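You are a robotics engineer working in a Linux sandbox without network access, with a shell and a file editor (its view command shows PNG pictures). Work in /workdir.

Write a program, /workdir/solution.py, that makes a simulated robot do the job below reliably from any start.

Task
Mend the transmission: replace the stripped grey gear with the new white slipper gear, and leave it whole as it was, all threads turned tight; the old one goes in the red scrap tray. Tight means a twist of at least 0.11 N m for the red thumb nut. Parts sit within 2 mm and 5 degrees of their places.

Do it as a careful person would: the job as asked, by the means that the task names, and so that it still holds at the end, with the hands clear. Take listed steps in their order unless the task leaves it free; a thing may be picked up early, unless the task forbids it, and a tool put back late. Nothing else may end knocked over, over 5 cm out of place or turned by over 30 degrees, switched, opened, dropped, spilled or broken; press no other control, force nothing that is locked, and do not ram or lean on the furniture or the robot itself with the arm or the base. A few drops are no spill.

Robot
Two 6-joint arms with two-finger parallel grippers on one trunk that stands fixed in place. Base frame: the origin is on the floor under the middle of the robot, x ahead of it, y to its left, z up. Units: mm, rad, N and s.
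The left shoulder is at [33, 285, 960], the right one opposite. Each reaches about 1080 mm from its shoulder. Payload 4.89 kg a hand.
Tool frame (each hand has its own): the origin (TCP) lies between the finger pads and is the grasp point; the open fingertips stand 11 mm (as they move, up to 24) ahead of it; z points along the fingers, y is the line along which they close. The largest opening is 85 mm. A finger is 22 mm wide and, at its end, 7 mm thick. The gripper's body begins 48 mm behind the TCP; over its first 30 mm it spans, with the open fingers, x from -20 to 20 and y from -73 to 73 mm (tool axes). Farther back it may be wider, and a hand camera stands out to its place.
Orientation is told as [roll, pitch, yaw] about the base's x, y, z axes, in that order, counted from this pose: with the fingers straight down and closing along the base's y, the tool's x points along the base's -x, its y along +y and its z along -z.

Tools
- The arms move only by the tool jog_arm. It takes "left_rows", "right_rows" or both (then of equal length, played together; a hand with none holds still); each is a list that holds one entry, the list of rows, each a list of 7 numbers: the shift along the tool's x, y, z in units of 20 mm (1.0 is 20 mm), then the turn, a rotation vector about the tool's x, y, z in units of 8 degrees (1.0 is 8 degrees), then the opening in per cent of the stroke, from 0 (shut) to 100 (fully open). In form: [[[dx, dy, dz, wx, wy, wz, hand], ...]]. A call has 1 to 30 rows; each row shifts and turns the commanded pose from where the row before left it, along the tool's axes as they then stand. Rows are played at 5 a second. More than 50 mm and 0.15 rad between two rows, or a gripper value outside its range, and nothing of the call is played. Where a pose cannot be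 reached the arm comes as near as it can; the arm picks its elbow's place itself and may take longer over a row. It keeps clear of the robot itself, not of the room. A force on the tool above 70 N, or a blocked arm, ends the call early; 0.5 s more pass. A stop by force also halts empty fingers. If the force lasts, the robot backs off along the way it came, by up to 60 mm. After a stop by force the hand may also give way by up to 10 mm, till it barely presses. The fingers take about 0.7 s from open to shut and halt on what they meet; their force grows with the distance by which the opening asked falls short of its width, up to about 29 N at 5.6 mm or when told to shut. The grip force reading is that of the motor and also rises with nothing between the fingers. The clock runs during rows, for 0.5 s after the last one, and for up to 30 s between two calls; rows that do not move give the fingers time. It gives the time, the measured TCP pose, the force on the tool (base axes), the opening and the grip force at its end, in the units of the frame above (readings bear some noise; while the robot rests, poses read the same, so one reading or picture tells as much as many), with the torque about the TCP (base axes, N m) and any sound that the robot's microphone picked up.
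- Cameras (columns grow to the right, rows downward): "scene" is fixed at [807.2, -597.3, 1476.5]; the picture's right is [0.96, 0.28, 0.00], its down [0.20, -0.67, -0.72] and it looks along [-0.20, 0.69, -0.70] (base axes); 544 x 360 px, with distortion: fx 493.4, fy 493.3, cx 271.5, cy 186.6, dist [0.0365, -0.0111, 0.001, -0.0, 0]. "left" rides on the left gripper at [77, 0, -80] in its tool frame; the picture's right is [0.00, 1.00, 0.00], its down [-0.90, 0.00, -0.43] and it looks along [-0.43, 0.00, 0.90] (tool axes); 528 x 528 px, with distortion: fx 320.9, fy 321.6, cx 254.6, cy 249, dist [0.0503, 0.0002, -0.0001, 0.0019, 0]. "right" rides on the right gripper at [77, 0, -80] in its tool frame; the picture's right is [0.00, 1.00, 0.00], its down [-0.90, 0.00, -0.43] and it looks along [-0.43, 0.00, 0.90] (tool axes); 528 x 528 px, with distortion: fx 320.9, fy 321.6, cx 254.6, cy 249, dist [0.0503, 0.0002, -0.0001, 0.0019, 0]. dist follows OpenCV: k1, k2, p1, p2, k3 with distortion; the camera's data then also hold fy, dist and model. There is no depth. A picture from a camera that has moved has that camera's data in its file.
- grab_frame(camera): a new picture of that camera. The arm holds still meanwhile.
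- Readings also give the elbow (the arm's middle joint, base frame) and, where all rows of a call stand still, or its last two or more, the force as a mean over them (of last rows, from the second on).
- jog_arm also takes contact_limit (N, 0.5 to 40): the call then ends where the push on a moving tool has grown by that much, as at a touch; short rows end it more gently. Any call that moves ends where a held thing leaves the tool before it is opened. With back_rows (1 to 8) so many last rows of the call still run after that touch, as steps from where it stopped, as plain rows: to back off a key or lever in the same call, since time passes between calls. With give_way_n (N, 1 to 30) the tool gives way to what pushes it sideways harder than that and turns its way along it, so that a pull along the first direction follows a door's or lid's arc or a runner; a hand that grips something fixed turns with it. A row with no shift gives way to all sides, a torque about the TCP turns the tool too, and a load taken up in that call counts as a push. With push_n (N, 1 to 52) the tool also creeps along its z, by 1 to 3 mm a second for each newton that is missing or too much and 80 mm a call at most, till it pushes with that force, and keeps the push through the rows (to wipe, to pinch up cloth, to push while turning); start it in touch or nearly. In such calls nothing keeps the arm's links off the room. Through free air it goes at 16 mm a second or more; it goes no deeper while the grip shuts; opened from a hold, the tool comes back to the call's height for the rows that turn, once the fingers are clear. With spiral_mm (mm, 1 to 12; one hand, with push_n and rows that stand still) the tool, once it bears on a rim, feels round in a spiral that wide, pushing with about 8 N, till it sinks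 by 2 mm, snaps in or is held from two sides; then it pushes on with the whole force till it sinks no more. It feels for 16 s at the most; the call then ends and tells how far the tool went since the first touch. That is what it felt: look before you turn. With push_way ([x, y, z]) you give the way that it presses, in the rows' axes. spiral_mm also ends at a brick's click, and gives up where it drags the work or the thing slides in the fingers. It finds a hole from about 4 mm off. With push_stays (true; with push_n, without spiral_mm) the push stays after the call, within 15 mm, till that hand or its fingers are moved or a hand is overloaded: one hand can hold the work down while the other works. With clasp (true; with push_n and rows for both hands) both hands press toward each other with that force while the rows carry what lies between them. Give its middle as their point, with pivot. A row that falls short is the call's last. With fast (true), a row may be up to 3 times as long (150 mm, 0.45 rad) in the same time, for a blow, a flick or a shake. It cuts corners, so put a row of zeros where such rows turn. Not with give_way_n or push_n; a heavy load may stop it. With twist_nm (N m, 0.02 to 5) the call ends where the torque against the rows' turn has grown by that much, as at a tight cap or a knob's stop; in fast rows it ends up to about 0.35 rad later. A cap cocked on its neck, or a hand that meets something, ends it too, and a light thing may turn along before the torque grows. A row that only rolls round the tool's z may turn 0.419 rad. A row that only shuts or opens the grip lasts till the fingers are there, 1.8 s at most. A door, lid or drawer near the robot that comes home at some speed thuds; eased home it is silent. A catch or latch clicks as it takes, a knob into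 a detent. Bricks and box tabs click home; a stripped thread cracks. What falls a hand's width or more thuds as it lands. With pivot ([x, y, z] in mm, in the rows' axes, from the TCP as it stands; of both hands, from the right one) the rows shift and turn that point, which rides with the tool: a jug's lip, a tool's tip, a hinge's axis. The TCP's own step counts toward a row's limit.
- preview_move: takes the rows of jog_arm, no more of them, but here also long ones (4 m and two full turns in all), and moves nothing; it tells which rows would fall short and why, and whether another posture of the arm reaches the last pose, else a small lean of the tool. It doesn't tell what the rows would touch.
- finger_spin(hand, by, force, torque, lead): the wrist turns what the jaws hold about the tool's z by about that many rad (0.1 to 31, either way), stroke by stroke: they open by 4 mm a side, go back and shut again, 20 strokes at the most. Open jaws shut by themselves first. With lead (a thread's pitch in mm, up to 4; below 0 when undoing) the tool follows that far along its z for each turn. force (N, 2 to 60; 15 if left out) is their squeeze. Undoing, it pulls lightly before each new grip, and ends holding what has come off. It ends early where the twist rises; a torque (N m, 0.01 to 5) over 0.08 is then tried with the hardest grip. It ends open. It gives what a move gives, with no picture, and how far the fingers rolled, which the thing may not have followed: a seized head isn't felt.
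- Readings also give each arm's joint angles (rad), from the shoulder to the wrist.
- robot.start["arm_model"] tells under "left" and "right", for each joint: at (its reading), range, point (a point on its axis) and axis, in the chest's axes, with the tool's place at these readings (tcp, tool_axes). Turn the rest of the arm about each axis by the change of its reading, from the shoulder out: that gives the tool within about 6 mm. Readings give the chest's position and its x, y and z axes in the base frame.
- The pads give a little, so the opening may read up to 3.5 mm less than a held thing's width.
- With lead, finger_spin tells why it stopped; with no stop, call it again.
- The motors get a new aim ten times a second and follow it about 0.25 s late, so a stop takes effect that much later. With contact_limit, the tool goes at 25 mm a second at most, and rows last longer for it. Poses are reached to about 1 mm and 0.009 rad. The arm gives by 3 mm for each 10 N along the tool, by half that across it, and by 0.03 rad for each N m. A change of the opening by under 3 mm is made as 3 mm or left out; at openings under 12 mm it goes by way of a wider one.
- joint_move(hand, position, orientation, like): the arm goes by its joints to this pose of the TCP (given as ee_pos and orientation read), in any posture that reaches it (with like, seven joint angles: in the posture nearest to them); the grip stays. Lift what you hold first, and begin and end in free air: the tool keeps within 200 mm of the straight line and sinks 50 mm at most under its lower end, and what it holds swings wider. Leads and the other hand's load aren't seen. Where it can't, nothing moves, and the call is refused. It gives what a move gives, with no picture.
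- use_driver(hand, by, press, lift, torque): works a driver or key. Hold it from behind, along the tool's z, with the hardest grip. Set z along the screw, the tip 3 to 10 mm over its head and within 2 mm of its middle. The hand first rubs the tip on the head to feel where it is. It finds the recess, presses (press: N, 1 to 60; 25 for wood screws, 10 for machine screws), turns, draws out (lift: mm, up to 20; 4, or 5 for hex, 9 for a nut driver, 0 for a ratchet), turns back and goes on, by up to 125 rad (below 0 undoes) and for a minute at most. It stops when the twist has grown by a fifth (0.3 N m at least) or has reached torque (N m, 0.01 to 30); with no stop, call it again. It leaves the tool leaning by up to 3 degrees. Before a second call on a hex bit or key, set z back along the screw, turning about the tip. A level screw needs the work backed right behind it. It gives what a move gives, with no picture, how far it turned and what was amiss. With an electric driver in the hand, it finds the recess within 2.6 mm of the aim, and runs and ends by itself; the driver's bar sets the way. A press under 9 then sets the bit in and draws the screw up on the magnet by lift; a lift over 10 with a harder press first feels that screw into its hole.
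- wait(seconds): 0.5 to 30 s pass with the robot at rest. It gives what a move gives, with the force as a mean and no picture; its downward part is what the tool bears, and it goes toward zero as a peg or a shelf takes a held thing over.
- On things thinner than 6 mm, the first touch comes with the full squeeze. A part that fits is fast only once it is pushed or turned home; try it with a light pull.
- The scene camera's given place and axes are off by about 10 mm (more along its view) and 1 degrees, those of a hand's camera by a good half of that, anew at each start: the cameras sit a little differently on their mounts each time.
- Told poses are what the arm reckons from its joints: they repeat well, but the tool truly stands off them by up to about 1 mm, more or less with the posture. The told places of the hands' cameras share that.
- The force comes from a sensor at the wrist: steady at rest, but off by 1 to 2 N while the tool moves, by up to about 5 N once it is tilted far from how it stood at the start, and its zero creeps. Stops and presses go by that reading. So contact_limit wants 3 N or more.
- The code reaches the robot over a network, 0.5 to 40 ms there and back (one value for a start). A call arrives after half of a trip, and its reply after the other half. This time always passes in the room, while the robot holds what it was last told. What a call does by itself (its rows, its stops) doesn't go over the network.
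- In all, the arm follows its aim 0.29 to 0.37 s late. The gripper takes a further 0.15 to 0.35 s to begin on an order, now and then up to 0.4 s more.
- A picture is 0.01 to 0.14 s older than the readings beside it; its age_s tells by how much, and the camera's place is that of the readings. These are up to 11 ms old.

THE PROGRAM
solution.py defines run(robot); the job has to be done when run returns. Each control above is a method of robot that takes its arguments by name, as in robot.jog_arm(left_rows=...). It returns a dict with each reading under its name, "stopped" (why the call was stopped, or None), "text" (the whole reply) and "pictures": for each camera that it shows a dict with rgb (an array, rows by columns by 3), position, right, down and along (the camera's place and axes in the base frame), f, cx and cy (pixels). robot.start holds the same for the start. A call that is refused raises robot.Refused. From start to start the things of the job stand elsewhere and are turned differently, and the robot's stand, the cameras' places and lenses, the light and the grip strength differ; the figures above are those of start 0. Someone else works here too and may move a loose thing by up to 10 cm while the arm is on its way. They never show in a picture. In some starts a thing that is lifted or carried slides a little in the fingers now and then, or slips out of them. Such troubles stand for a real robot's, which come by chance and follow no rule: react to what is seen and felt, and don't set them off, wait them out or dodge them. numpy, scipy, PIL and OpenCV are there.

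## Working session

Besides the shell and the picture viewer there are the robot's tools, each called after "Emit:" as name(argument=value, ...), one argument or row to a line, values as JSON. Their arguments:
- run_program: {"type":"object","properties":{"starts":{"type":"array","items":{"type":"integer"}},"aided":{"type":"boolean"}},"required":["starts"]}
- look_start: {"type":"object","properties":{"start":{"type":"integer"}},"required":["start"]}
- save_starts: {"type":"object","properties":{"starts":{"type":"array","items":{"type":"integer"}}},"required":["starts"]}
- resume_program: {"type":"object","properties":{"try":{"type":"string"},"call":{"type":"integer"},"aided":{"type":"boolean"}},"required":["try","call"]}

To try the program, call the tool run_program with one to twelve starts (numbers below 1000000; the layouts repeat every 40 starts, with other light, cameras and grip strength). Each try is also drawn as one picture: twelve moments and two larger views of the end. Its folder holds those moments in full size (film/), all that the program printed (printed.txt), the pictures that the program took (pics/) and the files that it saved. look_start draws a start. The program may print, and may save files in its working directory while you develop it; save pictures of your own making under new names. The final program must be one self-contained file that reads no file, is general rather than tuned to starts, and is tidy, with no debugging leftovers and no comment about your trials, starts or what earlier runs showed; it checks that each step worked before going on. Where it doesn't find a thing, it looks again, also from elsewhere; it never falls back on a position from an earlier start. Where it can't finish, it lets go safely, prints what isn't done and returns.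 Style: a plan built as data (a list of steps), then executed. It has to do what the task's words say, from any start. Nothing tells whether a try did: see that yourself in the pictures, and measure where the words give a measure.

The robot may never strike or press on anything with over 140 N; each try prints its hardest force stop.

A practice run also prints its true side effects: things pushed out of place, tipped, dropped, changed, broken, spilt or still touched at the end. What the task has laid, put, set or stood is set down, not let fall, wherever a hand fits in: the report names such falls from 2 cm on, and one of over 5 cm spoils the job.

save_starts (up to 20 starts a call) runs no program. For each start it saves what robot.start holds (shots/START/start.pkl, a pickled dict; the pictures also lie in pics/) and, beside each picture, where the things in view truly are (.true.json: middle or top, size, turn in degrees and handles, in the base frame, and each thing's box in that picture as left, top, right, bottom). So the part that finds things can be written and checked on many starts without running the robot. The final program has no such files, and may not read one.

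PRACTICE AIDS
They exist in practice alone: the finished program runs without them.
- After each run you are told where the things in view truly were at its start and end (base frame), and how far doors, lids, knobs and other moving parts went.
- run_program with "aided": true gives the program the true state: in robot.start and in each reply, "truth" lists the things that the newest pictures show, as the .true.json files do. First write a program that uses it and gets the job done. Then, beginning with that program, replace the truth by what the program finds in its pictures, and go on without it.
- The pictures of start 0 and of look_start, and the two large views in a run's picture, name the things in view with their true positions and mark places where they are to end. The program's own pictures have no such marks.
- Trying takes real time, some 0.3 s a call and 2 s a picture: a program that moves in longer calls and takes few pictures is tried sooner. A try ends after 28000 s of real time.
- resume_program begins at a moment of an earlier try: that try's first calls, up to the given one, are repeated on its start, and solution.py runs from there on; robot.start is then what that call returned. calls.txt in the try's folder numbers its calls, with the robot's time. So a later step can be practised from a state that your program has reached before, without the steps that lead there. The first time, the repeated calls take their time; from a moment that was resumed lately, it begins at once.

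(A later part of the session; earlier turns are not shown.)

```bash
cd /workdir && cat dev/mk.sh && wc -l dev/main.py && sed -n 1,420p dev/main.py
```

```text
cd /workdir/dev; cat main.py "$@" > ../solution.py; python3 -c "import ast;ast.parse(open('../solution.py').read())"
1204 dev/main.py
"""Mends the transmission: swaps its stripped grey gear for the white one and closes it up again.

Lengths are in mm, angles in rad, forces in N and twists in N m, all in the robot's base frame.
"""
from collections import namedtuple

import cv2
import numpy as np
from scipy.optimize import least_squares, minimize
from scipy.spatial.transform import Rotation

BENCH = 750.0                   # height of the bench top
CARRY = BENCH + 92              # a carried part's underside clears the shaft at this height
TRAVEL = BENCH + 130            # the empty hand's TCP clears the whole transmission at this height
OVERVIEW = BENCH + 220          # TCP height for wide looks
OPEN = 85.0
THREAD = 6.0                    # the nut runs this far down the shaft, at 1 mm a turn
TIGHT = 0.11
LEAN = (-0.6, 0.87)             # how far the hand may lean over the bench, toward its camera and away from it
YAWS = 0.2 * np.r_[-11:12]      # the turns of the hand to choose from
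TRAY_SIZE = (104, 84)
ATTEMPTS = 7

# A ring is a round edge across which a shade is higher (sign 1) or lower (-1) on the inside. Of an outline, only
# the half far from the camera or near to it shows. A look is a set of rings and the least likeness that counts as
# seen; it may add the colour of the face at a radius and a height, and another look that must not be seen.
# Heights count from the part's underside.
Ring = namedtuple("Ring", "shade radius height sign half", defaults=[0])
Look = namedtuple("Look", "rings least face unless", defaults=[None, None])
FAR, NEAR = 1, -1

# A shape is a pile of drums, each (radius, bottom, top). A tumbled part is gripped by its first drum, at the waist.
Shape = namedtuple("Shape", "colour waist drums")

# seat: height of its underside over the bench when fitted; width: where it is gripped; tips: height of the
# fingertips over its underside in that grip; loose, held, fitted: its looks on the bench, in the hand, on the shaft.
Part = namedtuple("Part", "name seat height radius width tips shape loose held fitted")

PAD = (Ring("blue", 11.9, 8, -1), Ring("blue", 7, 8, 1))
GREY_FACE = Look(PAD + (Ring("light", 11.9, 8, 1), Ring("light", 7, 8, -1)), 0.64)
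TEETH, BORE = Ring("light", 26.1, 8, 1), Ring("light", 2.8, 8, -1)
COILS = (Ring("red", 6.6, 11.7, -1, FAR), Ring("red", 6.6, 0, -1, NEAR))
KNURL = (Ring("light", 2.8, 10.5, -1), Ring("red", 10.1, 10.5, 1, FAR), Ring("red", 10.1, 0, 1, NEAR))
BOSS_UP = Look((Ring("light", 6.6, 11, 1),), 0.28)
DOME = (Ring("blue", 16.5, 48.5, 1), Ring("light", 16.5, 48.5, 1), Ring("blue", 31.75, 14, 1, NEAR))
DISC = Shape("grey", 4, ((26.7, 0, 8),))

OLD_GEAR = Part("grey gear", 44, 8, 27, 54, 1, DISC, GREY_FACE, GREY_FACE, GREY_FACE)
NEW_GEAR = Part("white gear", 44, 8, 27, 54, 1, DISC,
                Look((TEETH, BORE, Ring("blue", 26.5, 8, 1)), 0.6, ("white", 22, 8)),
                Look(PAD + (TEETH, BORE), 0.33), Look(PAD + (TEETH,), 0.22))
PLATE = Part("pressure plate", 52, 10, 14, 16, 4.8, Shape("grey", 1.5, ((14, 0, 3), (8, 3, 10))),
             Look((Ring("light", 2.8, 9.5, -1), Ring("blue", 14.2, 3, 1), Ring("light", 13.9, 3, 1)), 0.68),
             Look((Ring("light", 2.9, 10, -1), Ring("light", 7.9, 10, 1)), 0.55),
             Look((Ring("light", 13.9, 3, 1),), 0.25))
SPRING = Part("spring", 62, 12, 7, 13.7, 1.5, Shape("green", 6, ((6.6, 0, 12),)),
              Look(COILS + (Ring("light", 3.2, 11.7, -1),), 0.85, ("green", 5, 11.7)),
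              Look(COILS + (Ring("light", 3.4, 12, -1),), 0.55),
              Look(COILS + (Ring("red", 3.3, 11.7, 1),), 0.5, ("green", 5, 11.7)))
NUT = Part("thumb nut", 74, 11, 10.5, 20.5, 1.5, Shape("red", 6.5, ((10.3, 2, 11), (7, 0, 2))),
           Look(KNURL, 0.8, ("red", 7, 10.5), BOSS_UP), Look(KNURL, 0.42), Look(KNURL[1:] + KNURL[1:2], 0.45))
COVER = Part("cover", 39, 51, 32, 32.5, 34, Shape("haze", 42, ((16.5, 15, 51), (32, 0, 15))),
             Look(DOME + (Ring("blue", 31.75, 14, 1),), 0.49), Look(DOME, 0.25),
             Look((Ring("purple", 32, 6, -1), Ring("light", 16.5, 48.5, 1)), 0.22))
BARE_SHAFT = Look((Ring("purple", 14, 44, -1),), 0.75)
CLOSED_BOX = Look((Ring("red", 10.1, 84.5, 1), Ring("purple", 27.5, 52, -1)), 0.4)


class Setback(Exception):
    """Something did not work this time; the step may be tried again."""


# ---------------------------------------------------------------------------------------------------- pictures

def balanced(rgb):
    """The picture without its colour cast and evenly exposed, going by its grey things and the wooden bench."""
    rgb = np.array(rgb, np.float32)
    red, green, blue = cv2.split(cv2.resize(rgb, None, fx=0.25, fy=0.25, interpolation=cv2.INTER_AREA) + 1)
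    usable = (green > 20) & (np.maximum(red, blue) < 245)
    tints = np.log([(red / green)[usable], (green / blue)[usable]])
    counts, edges, _ = np.histogram2d(*tints, 160, [[-0.8, 0.8]] * 2)
    grey, wood = cv2.GaussianBlur(counts, (0, 0), 3)[:-25, :-32], cv2.GaussianBlur(counts, (0, 0), 5)[25:, 32:]
    cast = edges[list(np.unravel_index((grey * wood).argmax(), grey.shape))]
    bench = green[usable][distance(tints.T, cast + [0.25, 0.32]) < 0.12]
    if len(bench) < 100:
        return rgb
    return rgb * np.float32(np.exp([-cast[0] - 0.03, 0, cast[1]]) * np.clip(130 / np.median(bench), 0.8, 2.0))


class Shot:
    """A picture with its camera. A hand's camera is placed from the TCP by its mount: a shift and a turn."""

    def __init__(self, picture, anchor=None, mount=None):
        self.told_axes = Rotation.from_matrix([picture["right"], picture["down"], picture["along"]]).as_matrix()
        self.anchor = np.array(picture["position"] if anchor is None else anchor, float)
        self.told_mount = np.r_[self.told_axes @ (picture["position"] - self.anchor), 0, 0, 0]
        self.focal = np.array([picture["f"], picture.get("fy", picture["f"])], float)
        self.middle = np.array([picture["cx"], picture["cy"]], float)
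        self.dist = np.array(picture.get("dist", np.zeros(5)), float)
        self.place(self.told_mount if mount is None else mount)
        red, green, blue = cv2.split(cv2.GaussianBlur(balanced(picture["rgb"]), (0, 0), 0.7) + 12)
        self.shades = {"light": np.log(red + green + blue), "red": np.log(red / green),
                       "blue": np.log(blue / red), "purple": np.log(blue / green)}
        aside, down = (np.indices(red.shape)[::-1] - self.middle[:, None, None]) / self.focal[:, None, None]
        beside_fingers = (down < 0.1) | (down < 0.6) & (np.abs(aside) < 0.25) | (anchor is None)
        brown = (red > 1.02 * green) & (red < 1.55 * green) & (green > 1.05 * blue) & (green < 1.75 * blue)
        usual = np.median(self.shades["blue"][brown]) if brown.any() else 0
        vividness = np.hypot(self.shades["blue"], self.shades["red"])
        self.masks = {"wood": brown & (red > 50) & (self.shades["blue"] < usual + 0.25),
                      "purple": (blue > 1.4 * green) & (red > 1.1 * green) & (blue > 0.9 * red) & (blue > 60),
                      "red": (red * blue > 1.2 * green * green) & (red > 1.25 * np.maximum(green, blue)),
                      "green": (green > 1.15 * red) & (green > 1.1 * blue),
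                      "white": np.minimum(red, blue) > 152,
                      "grey": beside_fingers & (vividness < -0.5 * usual),
                      "haze": beside_fingers & (vividness < -0.72 * usual)}
        self.masks["bench"] = beside_fingers & self.masks["wood"]

    def place(self, mount):
        self.position = self.anchor + self.told_axes.T @ mount[:3]
        self.axes = Rotation.from_rotvec(mount[3:]).as_matrix() @ self.told_axes

    def project(self, points):
        q = (points - self.position) @ self.axes.T
        depth = np.maximum(q[..., 2], 1.0)
        x, y = np.clip(q[..., 0] / depth, -2, 2), np.clip(q[..., 1] / depth, -2, 2)
        k1, k2, p1, p2, k3 = self.dist
        r = x * x + y * y
        scale = 1 + r * (k1 + r * (k2 + r * k3))
        bent = np.stack([x * scale + 2 * p1 * x * y + p2 * (r + 2 * x * x),
                         y * scale + 2 * p2 * x * y + p1 * (r + 2 * y * y)], -1)
        return bent * self.focal + self.middle

    def on_plane(self, pixels, z):
        """Where the rays through these pixels meet the level plane at height z."""
        flat = ((np.array(pixels, float) - self.middle) / self.focal).reshape(-1, 1, 2)
        flat = cv2.undistortPoints(flat, np.eye(3), self.dist).reshape(-1, 2)
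        rays = np.c_[flat, np.ones(len(flat))] @ self.axes
        return self.position + rays * ((z - self.position[2]) / np.minimum(rays[:, 2], -1e-3))[:, None]

    def sample(self, image, grid):
        """The image's values at a grid of points in the room (0 outside the picture)."""
        pixels = self.project(grid).astype(np.float32)
        return cv2.remap(np.asarray(image, np.float32), pixels[..., 0], pixels[..., 1], cv2.INTER_LINEAR)


def heading(angle):
    return np.array([np.cos(angle), np.sin(angle)])


def wrapped(angle, period=2 * np.pi):
    return (angle + period / 2) % period - period / 2


def distance(a, b):
    return np.linalg.norm(np.asarray(a)[..., :2] - np.asarray(b)[..., :2], axis=-1)


def level_grid(centre, cells, cell, z):
    """A level square of points, so many cells to each side of the centre."""
    steps = np.arange(-cells, cells + 1) * cell
    x, y = np.meshgrid(centre[0] + steps, centre[1] + steps, indexing="ij")
    return np.dstack([x, y, np.full(x.shape, float(z))])


def middle_of_peak(places, score, share):
    weight = np.maximum(score - share * score.max(), 0).ravel() + 1e-9
    return weight @ places.reshape(len(weight), -1)[:, :2] / weight.sum()


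def likeness(shot, look, centre, z, cells, cell, width):
    """For each place of a grid, how well the look's rings would lie on edges in the picture (1 at best)."""
    places = level_grid(centre, cells, cell, z)[..., :2]
    sight = (places - shot.position[:2]).astype(np.float32)
    size, ways = len(places), [heading(angle) for angle in np.arange(32) * np.pi / 16]

    def reader(image, radius, height):
        border = int(radius / cell) + 1
        flat = shot.sample(image, level_grid(centre, cells + border, cell, z + height))

        def at(offset):
            i, j = border + np.rint(offset / cell).astype(int)
            return flat[i:i + size, j:j + size]
        return at

    score = np.zeros((size, size), np.float32)
    for ring in look.rings:
        shade = reader(shot.shades[ring.shade], ring.radius + width, ring.height)
        for way in ways:
            step = ring.sign * (shade((ring.radius - width) * way) - shade((ring.radius + width) * way))
            step /= np.sqrt(step * step + 0.015)
            score += 2 * step * (ring.half * (sight @ way) > 0) if ring.half else step
    if look.face:
        colour, radius, height = look.face
        face = reader(shot.masks[colour], radius, height)
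        score *= sum(face(radius * way) for way in ways) > 0.3 * len(ways)
    return places, score / (len(ways) * len(look.rings))


def find_round(shot, look, centre, z, span, shun=()):
    """The middle of the thing with this look and its underside at z, within span of the centre; or None."""
    pixel = np.linalg.norm(shot.position - [*centre[:2], z]) / shot.focal[0]
    if span > 2.5:
        cell = float(np.clip(pixel, 1.0, 1.5))
        places, score = likeness(shot, look, centre, z, int(span / cell) + 1, cell, 1.3 * cell)
        for middle, radius in shun:
            score[distance(places, middle) < radius] = -1
        centre = places.reshape(-1, 2)[score.argmax()]
    places, score = likeness(shot, look, centre, z, int(min(span, 2.5) / 0.2), 0.2, min(1.5 * pixel, 2.0))
    middle = middle_of_peak(places, score, 0.85)
    if score.max() < look.least or look.unless and find_round(shot, look.unless, middle, z, 0.6) is not None:
        return None
    return middle


def find_motor_plate(shot):
    """The middle of the transmission's purple plate, or None."""
    mask = cv2.morphologyEx(shot.masks["purple"].astype(np.uint8), cv2.MORPH_OPEN, np.ones((3, 3)))
    count, labels = cv2.connectedComponents(cv2.dilate(mask, np.ones((5, 5))))
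    found = []
    for label in range(1, count):
        rows, columns = np.nonzero((labels == label) & (mask > 0))
        points = shot.on_plane(np.c_[columns, rows], BENCH + COVER.seat)[:, :2].astype(np.float32)
        area = cv2.contourArea(cv2.convexHull(points))
        if 1200 < area < 24000:
            found.append((area, cv2.minAreaRect(points)[0]))
    return np.array(max(found)[1]) if found else None


def find_tray(shot, centre, span):
    """The middle of the scrap tray and the heading of its long sides, even if half of it is hidden; or None."""
    cell, fits = 2.0, []
    evidence = shot.masks["red"].astype(np.float32) - shot.masks["wood"]
    square = level_grid((0, 0), int((span + 60) / cell), cell, 0)
    angles = np.radians(np.arange(0, 180, 4))
    for angle in angles:
        grid = square @ Rotation.from_euler("z", -angle).as_matrix() + [*centre[:2], BENCH + 13]
        score = cv2.blur(shot.sample(evidence, grid), tuple(int(side / cell) + 3 for side in TRAY_SIZE[::-1]))
        fits.append((score.max(), middle_of_peak(grid, score, 0.98)))
    scores = np.array([fit[0] for fit in fits])
    if scores.max() < 0.25:
        return None
    doubled = middle_of_peak(heading(2 * angles).T, scores, 0.97)
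    return fits[scores.argmax()][1], np.arctan2(doubled[1], doubled[0]) / 2


def find_patch(shots, part, bench, allowed, heights):
    """The point over an allowed cell where the pictures agree best on a patch of the part's colour; or None."""
    size, best = int((part.radius + part.height / 2) / bench.CELL), (0.2, None)
    for height in heights:
        grid = bench.grid + [0, 0, height]
        colour = np.mean([shot.sample(shot.masks[part.shape.colour], grid) for shot in shots], axis=0) ** 2
        score = allowed * (cv2.blur(colour, (size, size)) - cv2.blur(colour, (5 * size // 2,) * 2))
        if score.max() > best[0]:
            best = score.max(), grid.reshape(-1, 3)[score.argmax()]
    return best[1]


def fit_pose(shots, part, middle):
    """The waist and the axis of a part that lies any way up near a point, going by its outlines; or None."""
    circle = heading(np.arange(20) * np.pi / 10).T
    drums = np.array([[[*(radius * way), height - part.height / 2] for height in ends for way in circle]
                      for radius, *ends in part.shape.drums])
    views = []
    for shot in shots:
        scale = shot.focal[0] / np.linalg.norm(shot.position - middle)
        half = int(1.3 * scale * (np.linalg.norm(drums, axis=-1).max() + 14))
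        pixel = np.rint(shot.project(middle))
        colour = cv2.getRectSubPix(np.float32(shot.masks[part.shape.colour]), (2 * half + 1,) * 2, tuple(pixel))
        views.append((shot, pixel - half, colour, np.ones((2 * int(3 * scale) + 1,) * 2)))

    def misfit(pose):
        points, overlaps = pose[:3] + drums @ Rotation.from_euler("ZY", pose[3:]).as_matrix().T, []
        for shot, corner, colour, border in views:
            drawn = np.zeros(colour.shape, np.uint8)
            for drum in np.rint(16 * (shot.project(points) - corner)).astype(np.int32):
                cv2.fillConvexPoly(drawn, cv2.convexHull(drum), 255, cv2.LINE_AA, 4)
            spilt = ((cv2.dilate(drawn, border) - drawn) * colour).sum()
            overlaps.append((drawn * colour).sum() / (drawn.sum() + spilt + 1))
        afloat = points[..., 2].min() - BENCH
        return 0.03 * max(0, -afloat) + 0.005 * np.clip(afloat, 0, 8) - np.mean(overlaps)

    def improved(poses, effort):
        steps = np.vstack([np.zeros(5), np.diag([2, 2, 2, 0.25, 0.25])])
        fits = [minimize(misfit, pose, method="Nelder-Mead", options=dict(initial_simplex=pose + steps, maxfev=effort))
                for pose in poses]
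        return [fit.x for fit in sorted(fits, key=lambda fit: fit.fun)]

    starts = [np.r_[middle, turn, tilt] for turn in np.arange(8) * np.pi / 4 for tilt in (0.3, 0.9, 1.6, 2.3, 2.85)]
    pose = improved(improved(starts, 40)[:8], 200)[0]
    axis = Rotation.from_euler("ZY", pose[3:]).as_matrix()[:, 2]
    return (pose[:3] + (part.shape.waist - part.height / 2) * axis, axis) if misfit(pose) < -0.55 else None


def summit(score):
    """The place of a map's highest value, to a fraction of a cell, and that value (-1 if on the border)."""
    i, j = np.unravel_index(np.argmax(score), score.shape)
    if not (0 < i < score.shape[0] - 1 and 0 < j < score.shape[1] - 1):
        return np.array([i, j], float), -1.0
    around = score[i - 1:i + 2, j - 1:j + 2].astype(float)
    slope = np.array([around[2, 1] - around[0, 1], around[1, 2] - around[1, 0]]) / 2
    cross = (around[2, 2] + around[0, 0] - around[0, 2] - around[2, 0]) / 4
    curve = np.array([[around[2, 1] + around[0, 1] - 2 * around[1, 1], cross],
                      [cross, around[1, 2] + around[1, 0] - 2 * around[1, 1]]])
    return np.array([i, j]) - np.clip(np.linalg.pinv(curve) @ slope, -1, 1), float(score[i, j])


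def grain_matches(shots, centre, search):
    """For each two pictures, the pairs of pixels that show the same bit of the bench's grain."""
    cell, size = 0.8, 16
    grid = level_grid(centre, 280, cell, BENCH)
    grain, usable = [], []
    for shot in shots:
        flat = shot.sample(shot.shades["light"], grid)
        grain.append(cv2.GaussianBlur(flat, (0, 0), 0.8) - cv2.GaussianBlur(flat, (0, 0), 5))
        near = distance(grid, shot.position) < 1.3 * (shot.position[2] - BENCH)
        usable.append(cv2.blur(shot.sample(shot.masks["wood"], grid) * near, (2 * size + 12,) * 2) > 0.95)
    span = size + search
    spots = [(i, j) for i in range(span, len(grid) - span, 24) for j in range(span, len(grid) - span, 24)]
    matches = []
    for a in range(len(shots)):
        for b in range(a):
            pairs = []
            for i, j in spots:
                if usable[a][i, j] and usable[b][i, j]:
                    peak, best = summit(cv2.matchTemplate(grain[b][i - span:i + span + 1, j - span:j + span + 1],
                                                          grain[a][i - size:i + size + 1, j - size:j + size + 1],
                                                          cv2.TM_CCOEFF_NORMED))
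                    if best > 0.5:
                        pairs.append([grid[i, j], grid[i, j] + [*((peak - search) * cell), 0]])
            if pairs:
                pairs = np.array(pairs)
                matches.append((shots[a], shots[b], shots[a].project(pairs[:, 0]), shots[b].project(pairs[:, 1])))
    return matches


def fit_mount(shots, centre):
    """The camera's mount that makes the bench's grain agree between the pictures; None if none does."""
    told = shots[0].told_mount
    spread = np.array([6.0] * 3 + [0.012] * 3)

    def misfit(trial, matches):
        for shot in shots:
            shot.place(trial)
        gaps = [(a.on_plane(p, BENCH) - b.on_plane(q, BENCH))[:, :2].ravel() for a, b, p, q in matches]
        return np.concatenate(gaps + [0.1 * (trial - told) / spread])

    mount = told
    for search, tolerance in ((36, 1.0), (5, 0.2), (3, 0.15)):
        matches = grain_matches(shots, centre, search)
        if sum(len(match[2]) for match in matches) < 60:
            return None
        mount = least_squares(misfit, mount, args=(matches,), loss="cauchy", f_scale=tolerance, x_scale=spread).x
        rest = np.median(np.abs(misfit(mount, matches)))
    return mount if rest < 0.35 and np.all(np.abs(mount - told) < 5 * spread) else None


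class BenchMap:
    """Where the bench has been seen to be bare."""
    CELLS, CELL = 220, 2.0

    def __init__(self, centre):
        self.grid = level_grid(centre, self.CELLS, self.CELL, BENCH)
        self.bare = np.zeros(self.grid.shape[:2], bool)
        self.blocked = distance(self.grid, centre) < 45

    def add(self, shot):
        """Adds what the camera of an open hand sees."""
        steep = distance(self.grid, shot.position) < 1.2 * (shot.position[2] - BENCH)
        self.bare |= steep & (cv2.blur(shot.sample(shot.masks["bench"], self.grid), (5, 5)) > 0.7)

    def add_motor_plate(self, shot):
        purple = shot.sample(shot.masks["purple"], self.grid + [0, 0, COVER.seat])
        self.blocked |= cv2.blur(purple, (3, 3)) > 0.9

    def disc(self, centre, radius):
        return distance(self.grid, centre) < radius

    def room(self, discs):
        """For each cell, the way to the nearest thing, counting these discs as things."""
        free = self.bare & ~self.blocked
        for centre, radius in discs:
            free &= ~self.disc(centre, radius)
        return self.CELL * cv2.distanceTransform(np.pad(free, 1).astype(np.uint8), cv2.DIST_L2, 5)[1:-1, 1:-1]

    def lane(self, room, yaw, length):
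        """For each cell, the least room along a line through it, this far to both sides."""
        half = int(length / self.CELL)
        line = np.zeros((2 * half + 1,) * 2, np.uint8)
        line[tuple(np.rint(half + np.outer(heading(yaw), np.arange(-half, half + 1, 5))).astype(int))] = 1
        return cv2.erode(room, line)

    def cell_of(self, point):
        return tuple(np.clip(np.rint((point - self.grid[0, 0, :2]) / self.CELL).astype(int), 0, 2 * self.CELLS))


# -------------------------------------------------------------------------------------------------------- arms

def tool_axes(yaw, pitch=0.0):
    """Fingers down, turned about the vertical by yaw and then leant about their closing line by pitch."""
    return Rotation.from_euler("ZY", [yaw, pitch]).as_matrix() @ np.diag([-1.0, 1.0, -1.0])


def tips_ahead(gap):
    """How far the fingertips stand ahead of the TCP at this opening."""
    return np.interp(gap, [21, 30, 42.5, 54.4], [24, 23.5, 22, 19.8])


def grip_height(part, underside):
    """The TCP's height when it grips the upright part."""
    return underside + part.tips + tips_ahead(part.width)


class Arm:
    """One arm, moved in the base frame. It keeps track of the commanded pose, which jog_arm's rows start from."""

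    def __init__(self, robot, side):
        self.robot, self.side = robot, side
        model = robot.start["arm_model"][side]
        self.base = np.add(model["point"][0][:2], robot.start["chest position"][:2])
        self.wrist_sign = np.sign(model["axis"][-1][2])
```

```bash
cd /workdir && sed -n 420,820p dev/main.py
```

```text
        self.wrist_sign = np.sign(model["axis"][-1][2])
        self.mount, self.sightings = None, []
        self.opening, self.heard = OPEN, ""
        self.free_lift = self.free_twist = 0.0      # what the wrist last read with no load on the hand
        self.read(robot.start)
        self.aim_where_it_is()

    def read(self, reply):
        def reading(name):
            return np.array(reply[f"{self.side}_{name}"], float)

        self.position, self.joints = reading("ee_pos"), reading("joint angles")
        self.axes = Rotation.from_euler("xyz", reading("orientation")).as_matrix() @ tool_axes(0)
        self.lift, self.twist = reading("ft_force")[2], reading("wrist_torque")[2]
        self.gap, self.squeeze = float(reading("finger_gap")), float(reading("finger_force"))
        self.heard += "".join(line for line in reply["text"].splitlines() if line.startswith("heard"))

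    def aim_where_it_is(self):
        self.aim, self.aim_axes = self.position.copy(), self.axes.copy()
        rough = self.wrist_sign * (self.joints[-1] - self.joints[0])
        exact = np.arctan2(-self.axes[0, 1], self.axes[1, 1])
        self.yaw = rough + wrapped(exact - rough)
        self.pitch = np.arcsin(self.axes[2, 0]) * (abs(self.axes[2, 0]) > 0.02)

    def yaw_range(self):
        middle = self.yaw - self.wrist_sign * self.joints[-1]
        return middle - 2.85, middle + 2.85

    def margin(self, places, z):
        """How far these places lie inside the reach of the upright hand at this height."""
        return np.hypot(np.sqrt(815.0 ** 2 - (z - 718.0) ** 2) + 100, 133) - distance(places, self.base)

    def within(self, place, z, spare=10):
        """The point at this height that is nearest to the place and can be reached."""
        inward = (self.base - place[:2]) / distance(self.base, place)
        return [*(place[:2] + inward * max(0, spare - self.margin(place, z))), z]

    def holds(self, width):
        return abs(self.gap - width) < 4 and self.squeeze > 10

    def move(self, *legs, **options):
        """Goes along straight legs; False if it was stopped on the way or fell short.

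        A leg may give: to, z or dz, yaw, pitch, gap (mm), step (mm a row) and rest (still rows at its end).
        """
        rows, point, axes, yaw, pitch = [], self.aim, self.aim_axes, self.yaw, self.pitch
        upright_only = True
        for leg in legs:
            self.opening = leg.get("gap", self.opening)
            hand = min(100.0, 100 * self.opening / OPEN)
            goal = np.r_[leg.get("to", []), point[len(leg.get("to", [])):]]
            goal[2] = leg.get("z", goal[2]) + leg.get("dz", 0)
            start, shift = point, goal - point
            turn = np.array([leg.get("yaw", yaw) - yaw, leg.get("pitch", pitch) - pitch])
            rolls = not shift.any() and not turn[1] and not pitch and np.allclose(axes, tool_axes(yaw), atol=1e-9)
            upright_only &= not shift[:2].any() and not turn.any()
            count = int(np.ceil(max(np.linalg.norm(shift) / leg.get("step", 45),
                                    np.linalg.norm(turn) / (0.41 if rolls else 0.13), 1e-9)))
            for share in np.arange(1, count + 1) / count:
                new_point, new_axes = start + share * shift, tool_axes(*([yaw, pitch] + share * turn))
                rotation = Rotation.from_matrix(axes.T @ new_axes).as_rotvec() / np.radians(8)
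                rows.append(np.r_[axes.T @ (new_point - point) / 20, rotation, hand].round(7).tolist())
                point, axes = new_point, new_axes
            rows += [[0] * 6 + [hand]] * leg.get("rest", 0)
            yaw, pitch = yaw + turn[0], pitch + turn[1]
        for first in range(0, len(rows), 30):
            reply = self.robot.jog_arm(**{f"{self.side}_rows": [rows[first:first + 30]]}, **options)
            self.read(reply)
            if reply["stopped"] or "approached as far as" in reply["text"]:
                if upright_only and "lies on the row's line" in reply["text"]:
                    self.aim, self.aim_axes = np.array([*point[:2], self.position[2]]), axes
                else:
                    self.settle()
                return False
        if np.linalg.norm(self.position - point) > 20 or np.abs(self.axes - axes).max() > 0.1:
            self.settle()
            return False
        self.aim, self.aim_axes, self.yaw, self.pitch = point, axes, yaw, pitch
        return True

    def go(self, *legs, **options):
        """A move that has to get through."""
        if not self.move(*legs, **options):
            raise Setback("a move was stopped on its way")

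    def settle(self):
        """After a stop: lets the arm come to rest on its new commanded pose, and takes that over."""
        self.read(self.robot.wait(seconds=0.8))
        self.aim_where_it_is()

    def centre_on(self, place):
        """Brings the measured TCP over the place, each time from the same side because of the joints' play."""
        for _ in range(3):
            error = place - self.position[:2]
            if np.linalg.norm(error) < 0.35:
                break
            goal = self.aim[:2] + np.clip(error, -8, 8)
            self.go(dict(to=goal + [0, 2], dz=4), dict(to=goal, dz=-4))
        self.free_lift = self.lift

    def feel_round(self, push):
        """Presses down and feels for the hole in a spiral."""
        still = [0] * 6 + [100 * self.opening / OPEN]
        self.read(self.robot.jog_arm(**{f"{self.side}_rows": [[still, still]]}, push_n=push, spiral_mm=4))
        self.settle()

    def look(self):
        return Shot(self.robot.grab_frame(camera=self.side)["pictures"][self.side], self.position, self.mount)


# ----------------------------------------------------------------------------------------------------- the job

class Job:
    """What is known of the work, and the steps of the plan. Each step first looks how things stand."""

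    def __init__(self, robot):
        self.robot = robot
        self.arms = [Arm(robot, side) for side in ("left", "right")]
        self.arm = self.shaft = self.map = self.tray = self.held = None
        self.stack = [OLD_GEAR, PLATE, SPRING, NUT, COVER]      # what is on the shaft, from the bottom up
        self.places = {}            # where the loose parts were last seen
        self.awkward = set()        # loose parts that could not be gripped the usual way
        self.bumps = []             # places and turns of the hand at which its fingers met something
        self.nut_rise = 0.0         # how far the nut stands over its seat
        self.held_width = 0.0
        self.sag = 0.0              # how far the held part may have slid down in the fingers

    @property
    def axis(self):
        """The shaft's exact place, as the working arm has seen it."""
        return np.mean(self.arm.sightings or [self.shaft], axis=0)

    def seat_of(self, part):
        return BENCH + part.seat + self.nut_rise * (part is NUT)

    # Choosing and preparing an arm

    def stand_aside(self, arm):
        arm.go(dict(z=max(arm.aim[2], OVERVIEW - 40)), dict(yaw=0),
               dict(to=[arm.base[0] + 390, np.sign(arm.base[1]) * 450, BENCH + 330], rest=1))

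    def use(self, *points):
        """Takes an arm that reaches the shaft and these points (x, y, z), with its camera calibrated."""
        def margin(arm):
            return min(arm.margin(point, point[2]) for point in (*points, [*self.shaft, CARRY + 30]))

        if self.arm is None or margin(self.arm) < 20:
            best = max(self.arms, key=margin)
            if best is not self.arm:
                self.stand_aside(next(arm for arm in self.arms if arm is not best))
                self.arm = best
                best.go(dict(to=best.within(self.shaft, OVERVIEW), yaw=0, gap=OPEN, rest=1))
        if self.arm.mount is None:
            self.calibrate()
        if not self.arm.sightings and not self.sight_shaft():
            raise Setback("what is on the shaft cannot be made out")
        return self.arm

    def calibrate(self):
        """Looks at the transmission from several sides; that gives the camera's mount and the free bench."""
        arm, shots = self.arm, []
        views = [(0, OVERVIEW, 0), (70, OVERVIEW, 1.6), (0, TRAVEL, 1.6),
                 (-70, OVERVIEW, -1.6), (0, TRAVEL, -1.6), (0, TRAVEL, 0)]
        for aside, z, yaw in views:
            arm.go(dict(to=arm.within(self.shaft + [-abs(aside) / 2, aside], z), yaw=yaw, gap=OPEN, rest=1))
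            shots.append(arm.look())
            if self.map is None and z == OVERVIEW:
                self.shaft = first_found(find_round(shots[-1], CLOSED_BOX, self.shaft, BENCH, 80), self.shaft)
        mount = fit_mount(shots, self.shaft)
        if mount is None:
            raise Setback("the hand's camera could not be calibrated")
        if self.map is None:
            seen = [find_round(shot, CLOSED_BOX, self.shaft, BENCH, 60) for shot in shots]
            seen = [place for place in seen if place is not None]
            if len(seen) < 2:
                raise Setback("the transmission is not to be seen")
            self.shaft = np.median(seen, axis=0)
            self.map = BenchMap(self.shaft)
        arm.mount = mount
        for shot in shots:
            self.map.add(shot)
            self.map.add_motor_plate(shot)

    # Finding things

    def scene(self):
        return Shot(self.robot.grab_frame(camera="scene")["pictures"]["scene"])

    def rise(self):
        self.arm.go(dict(z=max(self.arm.aim[2], TRAVEL), step=25), dict(pitch=0))

    def hover(self, place, z, yaw=0.0):
        """Takes the empty hand over a place and looks."""
        arm = self.arm
        if arm.aim[2] < TRAVEL and distance(arm.aim, place) > 5:
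            self.rise()
        if abs(arm.yaw - yaw) > 0.5 and distance(arm.aim, place) < 5 or abs(arm.yaw) > 2.2:
            arm.go(dict(yaw=yaw))
        arm.go(dict(to=arm.within(place, max(z, arm.aim[2])), yaw=yaw, gap=OPEN), dict(to=arm.within(place, z), rest=1))
        shot = arm.look()
        self.map.add(shot)
        return shot

    def close_looks(self, place):
        return [self.hover(place, TRAVEL, yaw) for yaw in (-1.6, 0.0, 1.6)]

    def wide_looks(self, place):
        """Pictures from ever wider around a place, each with the middle and the span of what it shows."""
        for z, yaw in ((TRAVEL, 0.0), (TRAVEL, 1.6), (OVERVIEW, 1.6), (OVERVIEW, -1.6)):
            yield self.hover(place, z, yaw), place, 200
        self.stand_aside(self.arm)
        yield self.scene(), self.shaft, 400
        for angle in np.arange(6) * np.pi / 3:
            yield self.hover(self.shaft + 200 * heading(angle), OVERVIEW), self.shaft + 200 * heading(angle), 220

    def sight_shaft(self):
        """Whether the topmost part, or the bare shaft, is seen as expected; notes exactly where the shaft is."""
        top = self.stack[-1] if self.stack else None
        looks = [(part.fitted, self.seat_of(part)) for part in self.stack[-2 if top is COVER else -1:]]
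        for yaw in (0.0, 1.2, -1.2):
            shot = self.hover(self.axis, TRAVEL - 10, yaw)
            seen = [find_round(shot, look, self.shaft, z, 4) for look, z in looks or [(BARE_SHAFT, BENCH)]]
            if all(place is not None for place in seen):
                if not self.arm.sightings or top in (None, COVER, OLD_GEAR, NEW_GEAR):
                    self.arm.sightings += seen[:1] * (3 if top is None else 1)
                return True
        return False

    def feel_for(self, part):
        """Whether the fingers find the part at its seat on the shaft."""
        arm = self.arm
        self.hover(self.axis, TRAVEL - 10)
        if self.reach_round(part.width, self.axis, grip_height(part, self.seat_of(part))):
            arm.go(dict(gap=part.width - 6))
        found = arm.holds(part.width)
        self.let_go(part)
        return found

    def other_things(self, part):
        """Discs that the other loose parts and the tray take up."""
        discs = [(place, other.radius) for other, place in self.places.items() if other is not part]
        return discs + [(self.tray[0], 56)] * (self.tray is not None and part is not OLD_GEAR)

    def see(self, part, shot, centre, span, underside=BENCH):
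        """Looks for a loose part in a picture and notes its place."""
        shun = [(place, 0.8 * radius) for place, radius in self.other_things(part)] + [(self.shaft, 25)]
        place = find_round(shot, part.loose, centre, underside, span, shun)
        if place is not None:
            self.places[part] = place
        return place is not None

    def see_upright(self, part, shots, centre, span, underside=BENCH):
        """Whether most of the pictures show the part upright, and all in one place."""
        seen = [self.places[part] for shot in shots if self.see(part, shot, centre, span, underside)]
        return len(seen) > 1 and np.ptp(seen, axis=0).max() < 1.6

    def stands_near(self, part, place, span):
        return self.see_upright(part, self.close_looks(place), place, span)

    def search(self, part):
        """Whether the part is seen standing anywhere on the bench."""
        return any(self.see(part, *view) for view in self.wide_looks(self.places.get(part, self.shaft)))

    def seek(self, part):
        if not self.search(part):
            raise Setback(f"the {part.name} is not to be seen")

    def seek_tray(self):
        for shot, centre, span in self.wide_looks(self.shaft):
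            self.tray = find_tray(shot, centre, span)
            if self.tray:
                return
        raise Setback("the scrap tray is not to be seen")

    def free_spot(self, part):
        """A bare place near the transmission, well within reach and with room for the fingers."""
        grid = self.map.grid
        room = self.map.room([(place, radius + 10) for place, radius in self.other_things(part)]) - part.radius
        way, margin = distance(grid, self.shaft), self.arm.margin(grid, TRAVEL)
        worth = 8 * np.minimum(room, 45) - way + 0.5 * np.minimum(margin, 120)
        worth[(room < 12) | (way < 115) | (margin < 25)] = -np.inf
        if np.isinf(worth.max()):
            raise Setback(f"there is no free place for the {part.name}")
        return grid.reshape(-1, 3)[worth.argmax(), :2]

    def grip_yaw(self, part, place, choices=YAWS, width=None):
        """The turn of the hand that keeps fingers, body and camera best clear of the things around."""
        room, spread = self.map.room(self.other_things(part)), (width or part.width) / 2 + 14
        tall = [(self.shaft, 45)] + [(at, 25) for other, at in self.places.items() if other is COVER is not part]

        def worth(yaw):
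            ahead, across = -heading(yaw), heading(yaw + np.pi / 2)
            fingers = min(room[self.map.cell_of(place + side * spread * across + edge * ahead)]
                          for side in (-1, 1) for edge in (-8, 8))
            body = min(distance(place + offset, at) - radius for at, radius in tall
                       for offset in (55 * across, -55 * across, 45 * ahead, 85 * ahead))
            bumps = sum(distance(place, at) < 15 and abs(wrapped(yaw - turn, np.pi)) < 0.4 for at, turn in self.bumps)
            return 3 * min(fingers, 16) + min(body, 35) - 3 * abs(yaw) - 60 * bumps

        return max(choices, key=worth)

    # Handling parts

    def carry(self, *legs, **options):
        """Moves with the held part and checks that it is still there; False if the move was stopped."""
        part, arm = self.held, self.arm
        done = arm.move(*legs, **options)
        self.places[part] = arm.position[:2]
        if not arm.holds(self.held_width):
            self.held = None
            raise Setback(f"the {part.name} slipped out")
        if not done and not options:
            raise Setback("a move was stopped on its way")
        return done

    def reach_round(self, width, place, z):
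        """Lowers the open fingers round a thing; False if they meet something on the way, which is noted."""
        arm = self.arm
        arm.go(dict(to=place, gap=width + 14))
        arm.centre_on(place)
        if arm.move(dict(z=z, step=5), contact_limit=5) or arm.position[2] < z + 2:
            return True
        self.bumps.append((place, arm.yaw))
        return False

    def take_hold(self, part, place, underside):
        if not self.reach_round(part.width, place, grip_height(part, underside)):
            raise Setback(f"the fingers met something on their way to the {part.name}")
        self.grip(part)

    def grip(self, part):
        self.arm.go(dict(gap=0))
        if not self.arm.holds(part.width):
            raise Setback(f"the fingers missed the {part.name}")

    def lift(self, part, higher=0):
        """Lifts the gripped part to the carrying height, gently at first."""
        self.held, self.held_width, self.sag = part, self.arm.gap, 0.0
        self.carry(dict(dz=6, step=2), dict(z=grip_height(part, CARRY) + higher, step=12))

    def let_go(self, part, wider=14):
        self.held = None
        self.arm.go(dict(gap=part.width + wider), dict(dz=max(35, part.height), step=15))

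    def lift_off(self, part):
        """Takes the topmost part off the shaft."""
        self.sight_shaft()
        self.take_hold(part, self.axis, self.seat_of(part))
        if part is NUT:
            self.unscrew()
        self.stack.remove(part)
        self.lift(part)

    def pick_up(self, part):
        """Takes a part from the bench, looking again on the way in case it has been moved."""
        z, yaws = grip_height(part, BENCH), YAWS
        self.awkward.add(part)
        for _ in range(8):
            expected = self.places.get(part, self.shaft)
            arm = self.use([*expected, z + 40])
            yaw = self.grip_yaw(part, expected, yaws)
            if self.see(part, self.hover(expected, TRAVEL, yaw), expected, 140):
                place = self.places[part]
                if distance(place, expected) > 8:
                    continue
                if arm.margin(place, z + 40) < 2:
                    raise Setback(f"the {part.name} is out of reach")
                self.map.bare |= self.map.disc(place, part.radius + 8)
                arm.go(dict(to=arm.within(place, z + 65, 2), gap=part.width + 14))
                arm.go(dict(to=place, z=z + part.height - part.tips + 14, step=5, rest=1), contact_limit=7)
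                if self.see(part, arm.look(), place, 100) and distance(self.places[part], place) < 3:
                    self.take_hold(part, self.places[part], BENCH)
                    self.awkward.remove(part)
                    self.lift(part)
                    return
            else:
                self.seek(part)
            if distance(self.places[part], expected) < 8:
                yaws = YAWS[np.abs(YAWS - yaw) > 0.7]
        raise Setback(f"the {part.name} does not stay where it is seen")

    def set_down(self, part, floor, wider=14):
        """Lowers the held part until it touches the floor, and lets go."""
        arm, z = self.arm, grip_height(part, floor)
        self.carry(dict(z=z + 32, step=25))
        self.carry(dict(z=z + 8, step=5), dict(z=z - 6, step=2.5), contact_limit=3.5)
        if arm.position[2] > z + 6 + self.sag:
            self.sag = arm.position[2] - z
            self.map.blocked |= self.map.disc(arm.position, part.radius + 10)
            raise Setback(f"something is in the way under the {part.name}")
        self.let_go(part, wider)

    def park(self):
        """Stands the held part on a free bit of the bench."""
        part, arm = self.held, self.arm
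        spot = self.free_spot(part)
        yaw = self.grip_yaw(part, spot)
        if abs(arm.yaw) > 2.2:
            self.carry(dict(yaw=yaw))
        self.carry(dict(to=spot, yaw=yaw))
        self.set_down(part, BENCH)
```

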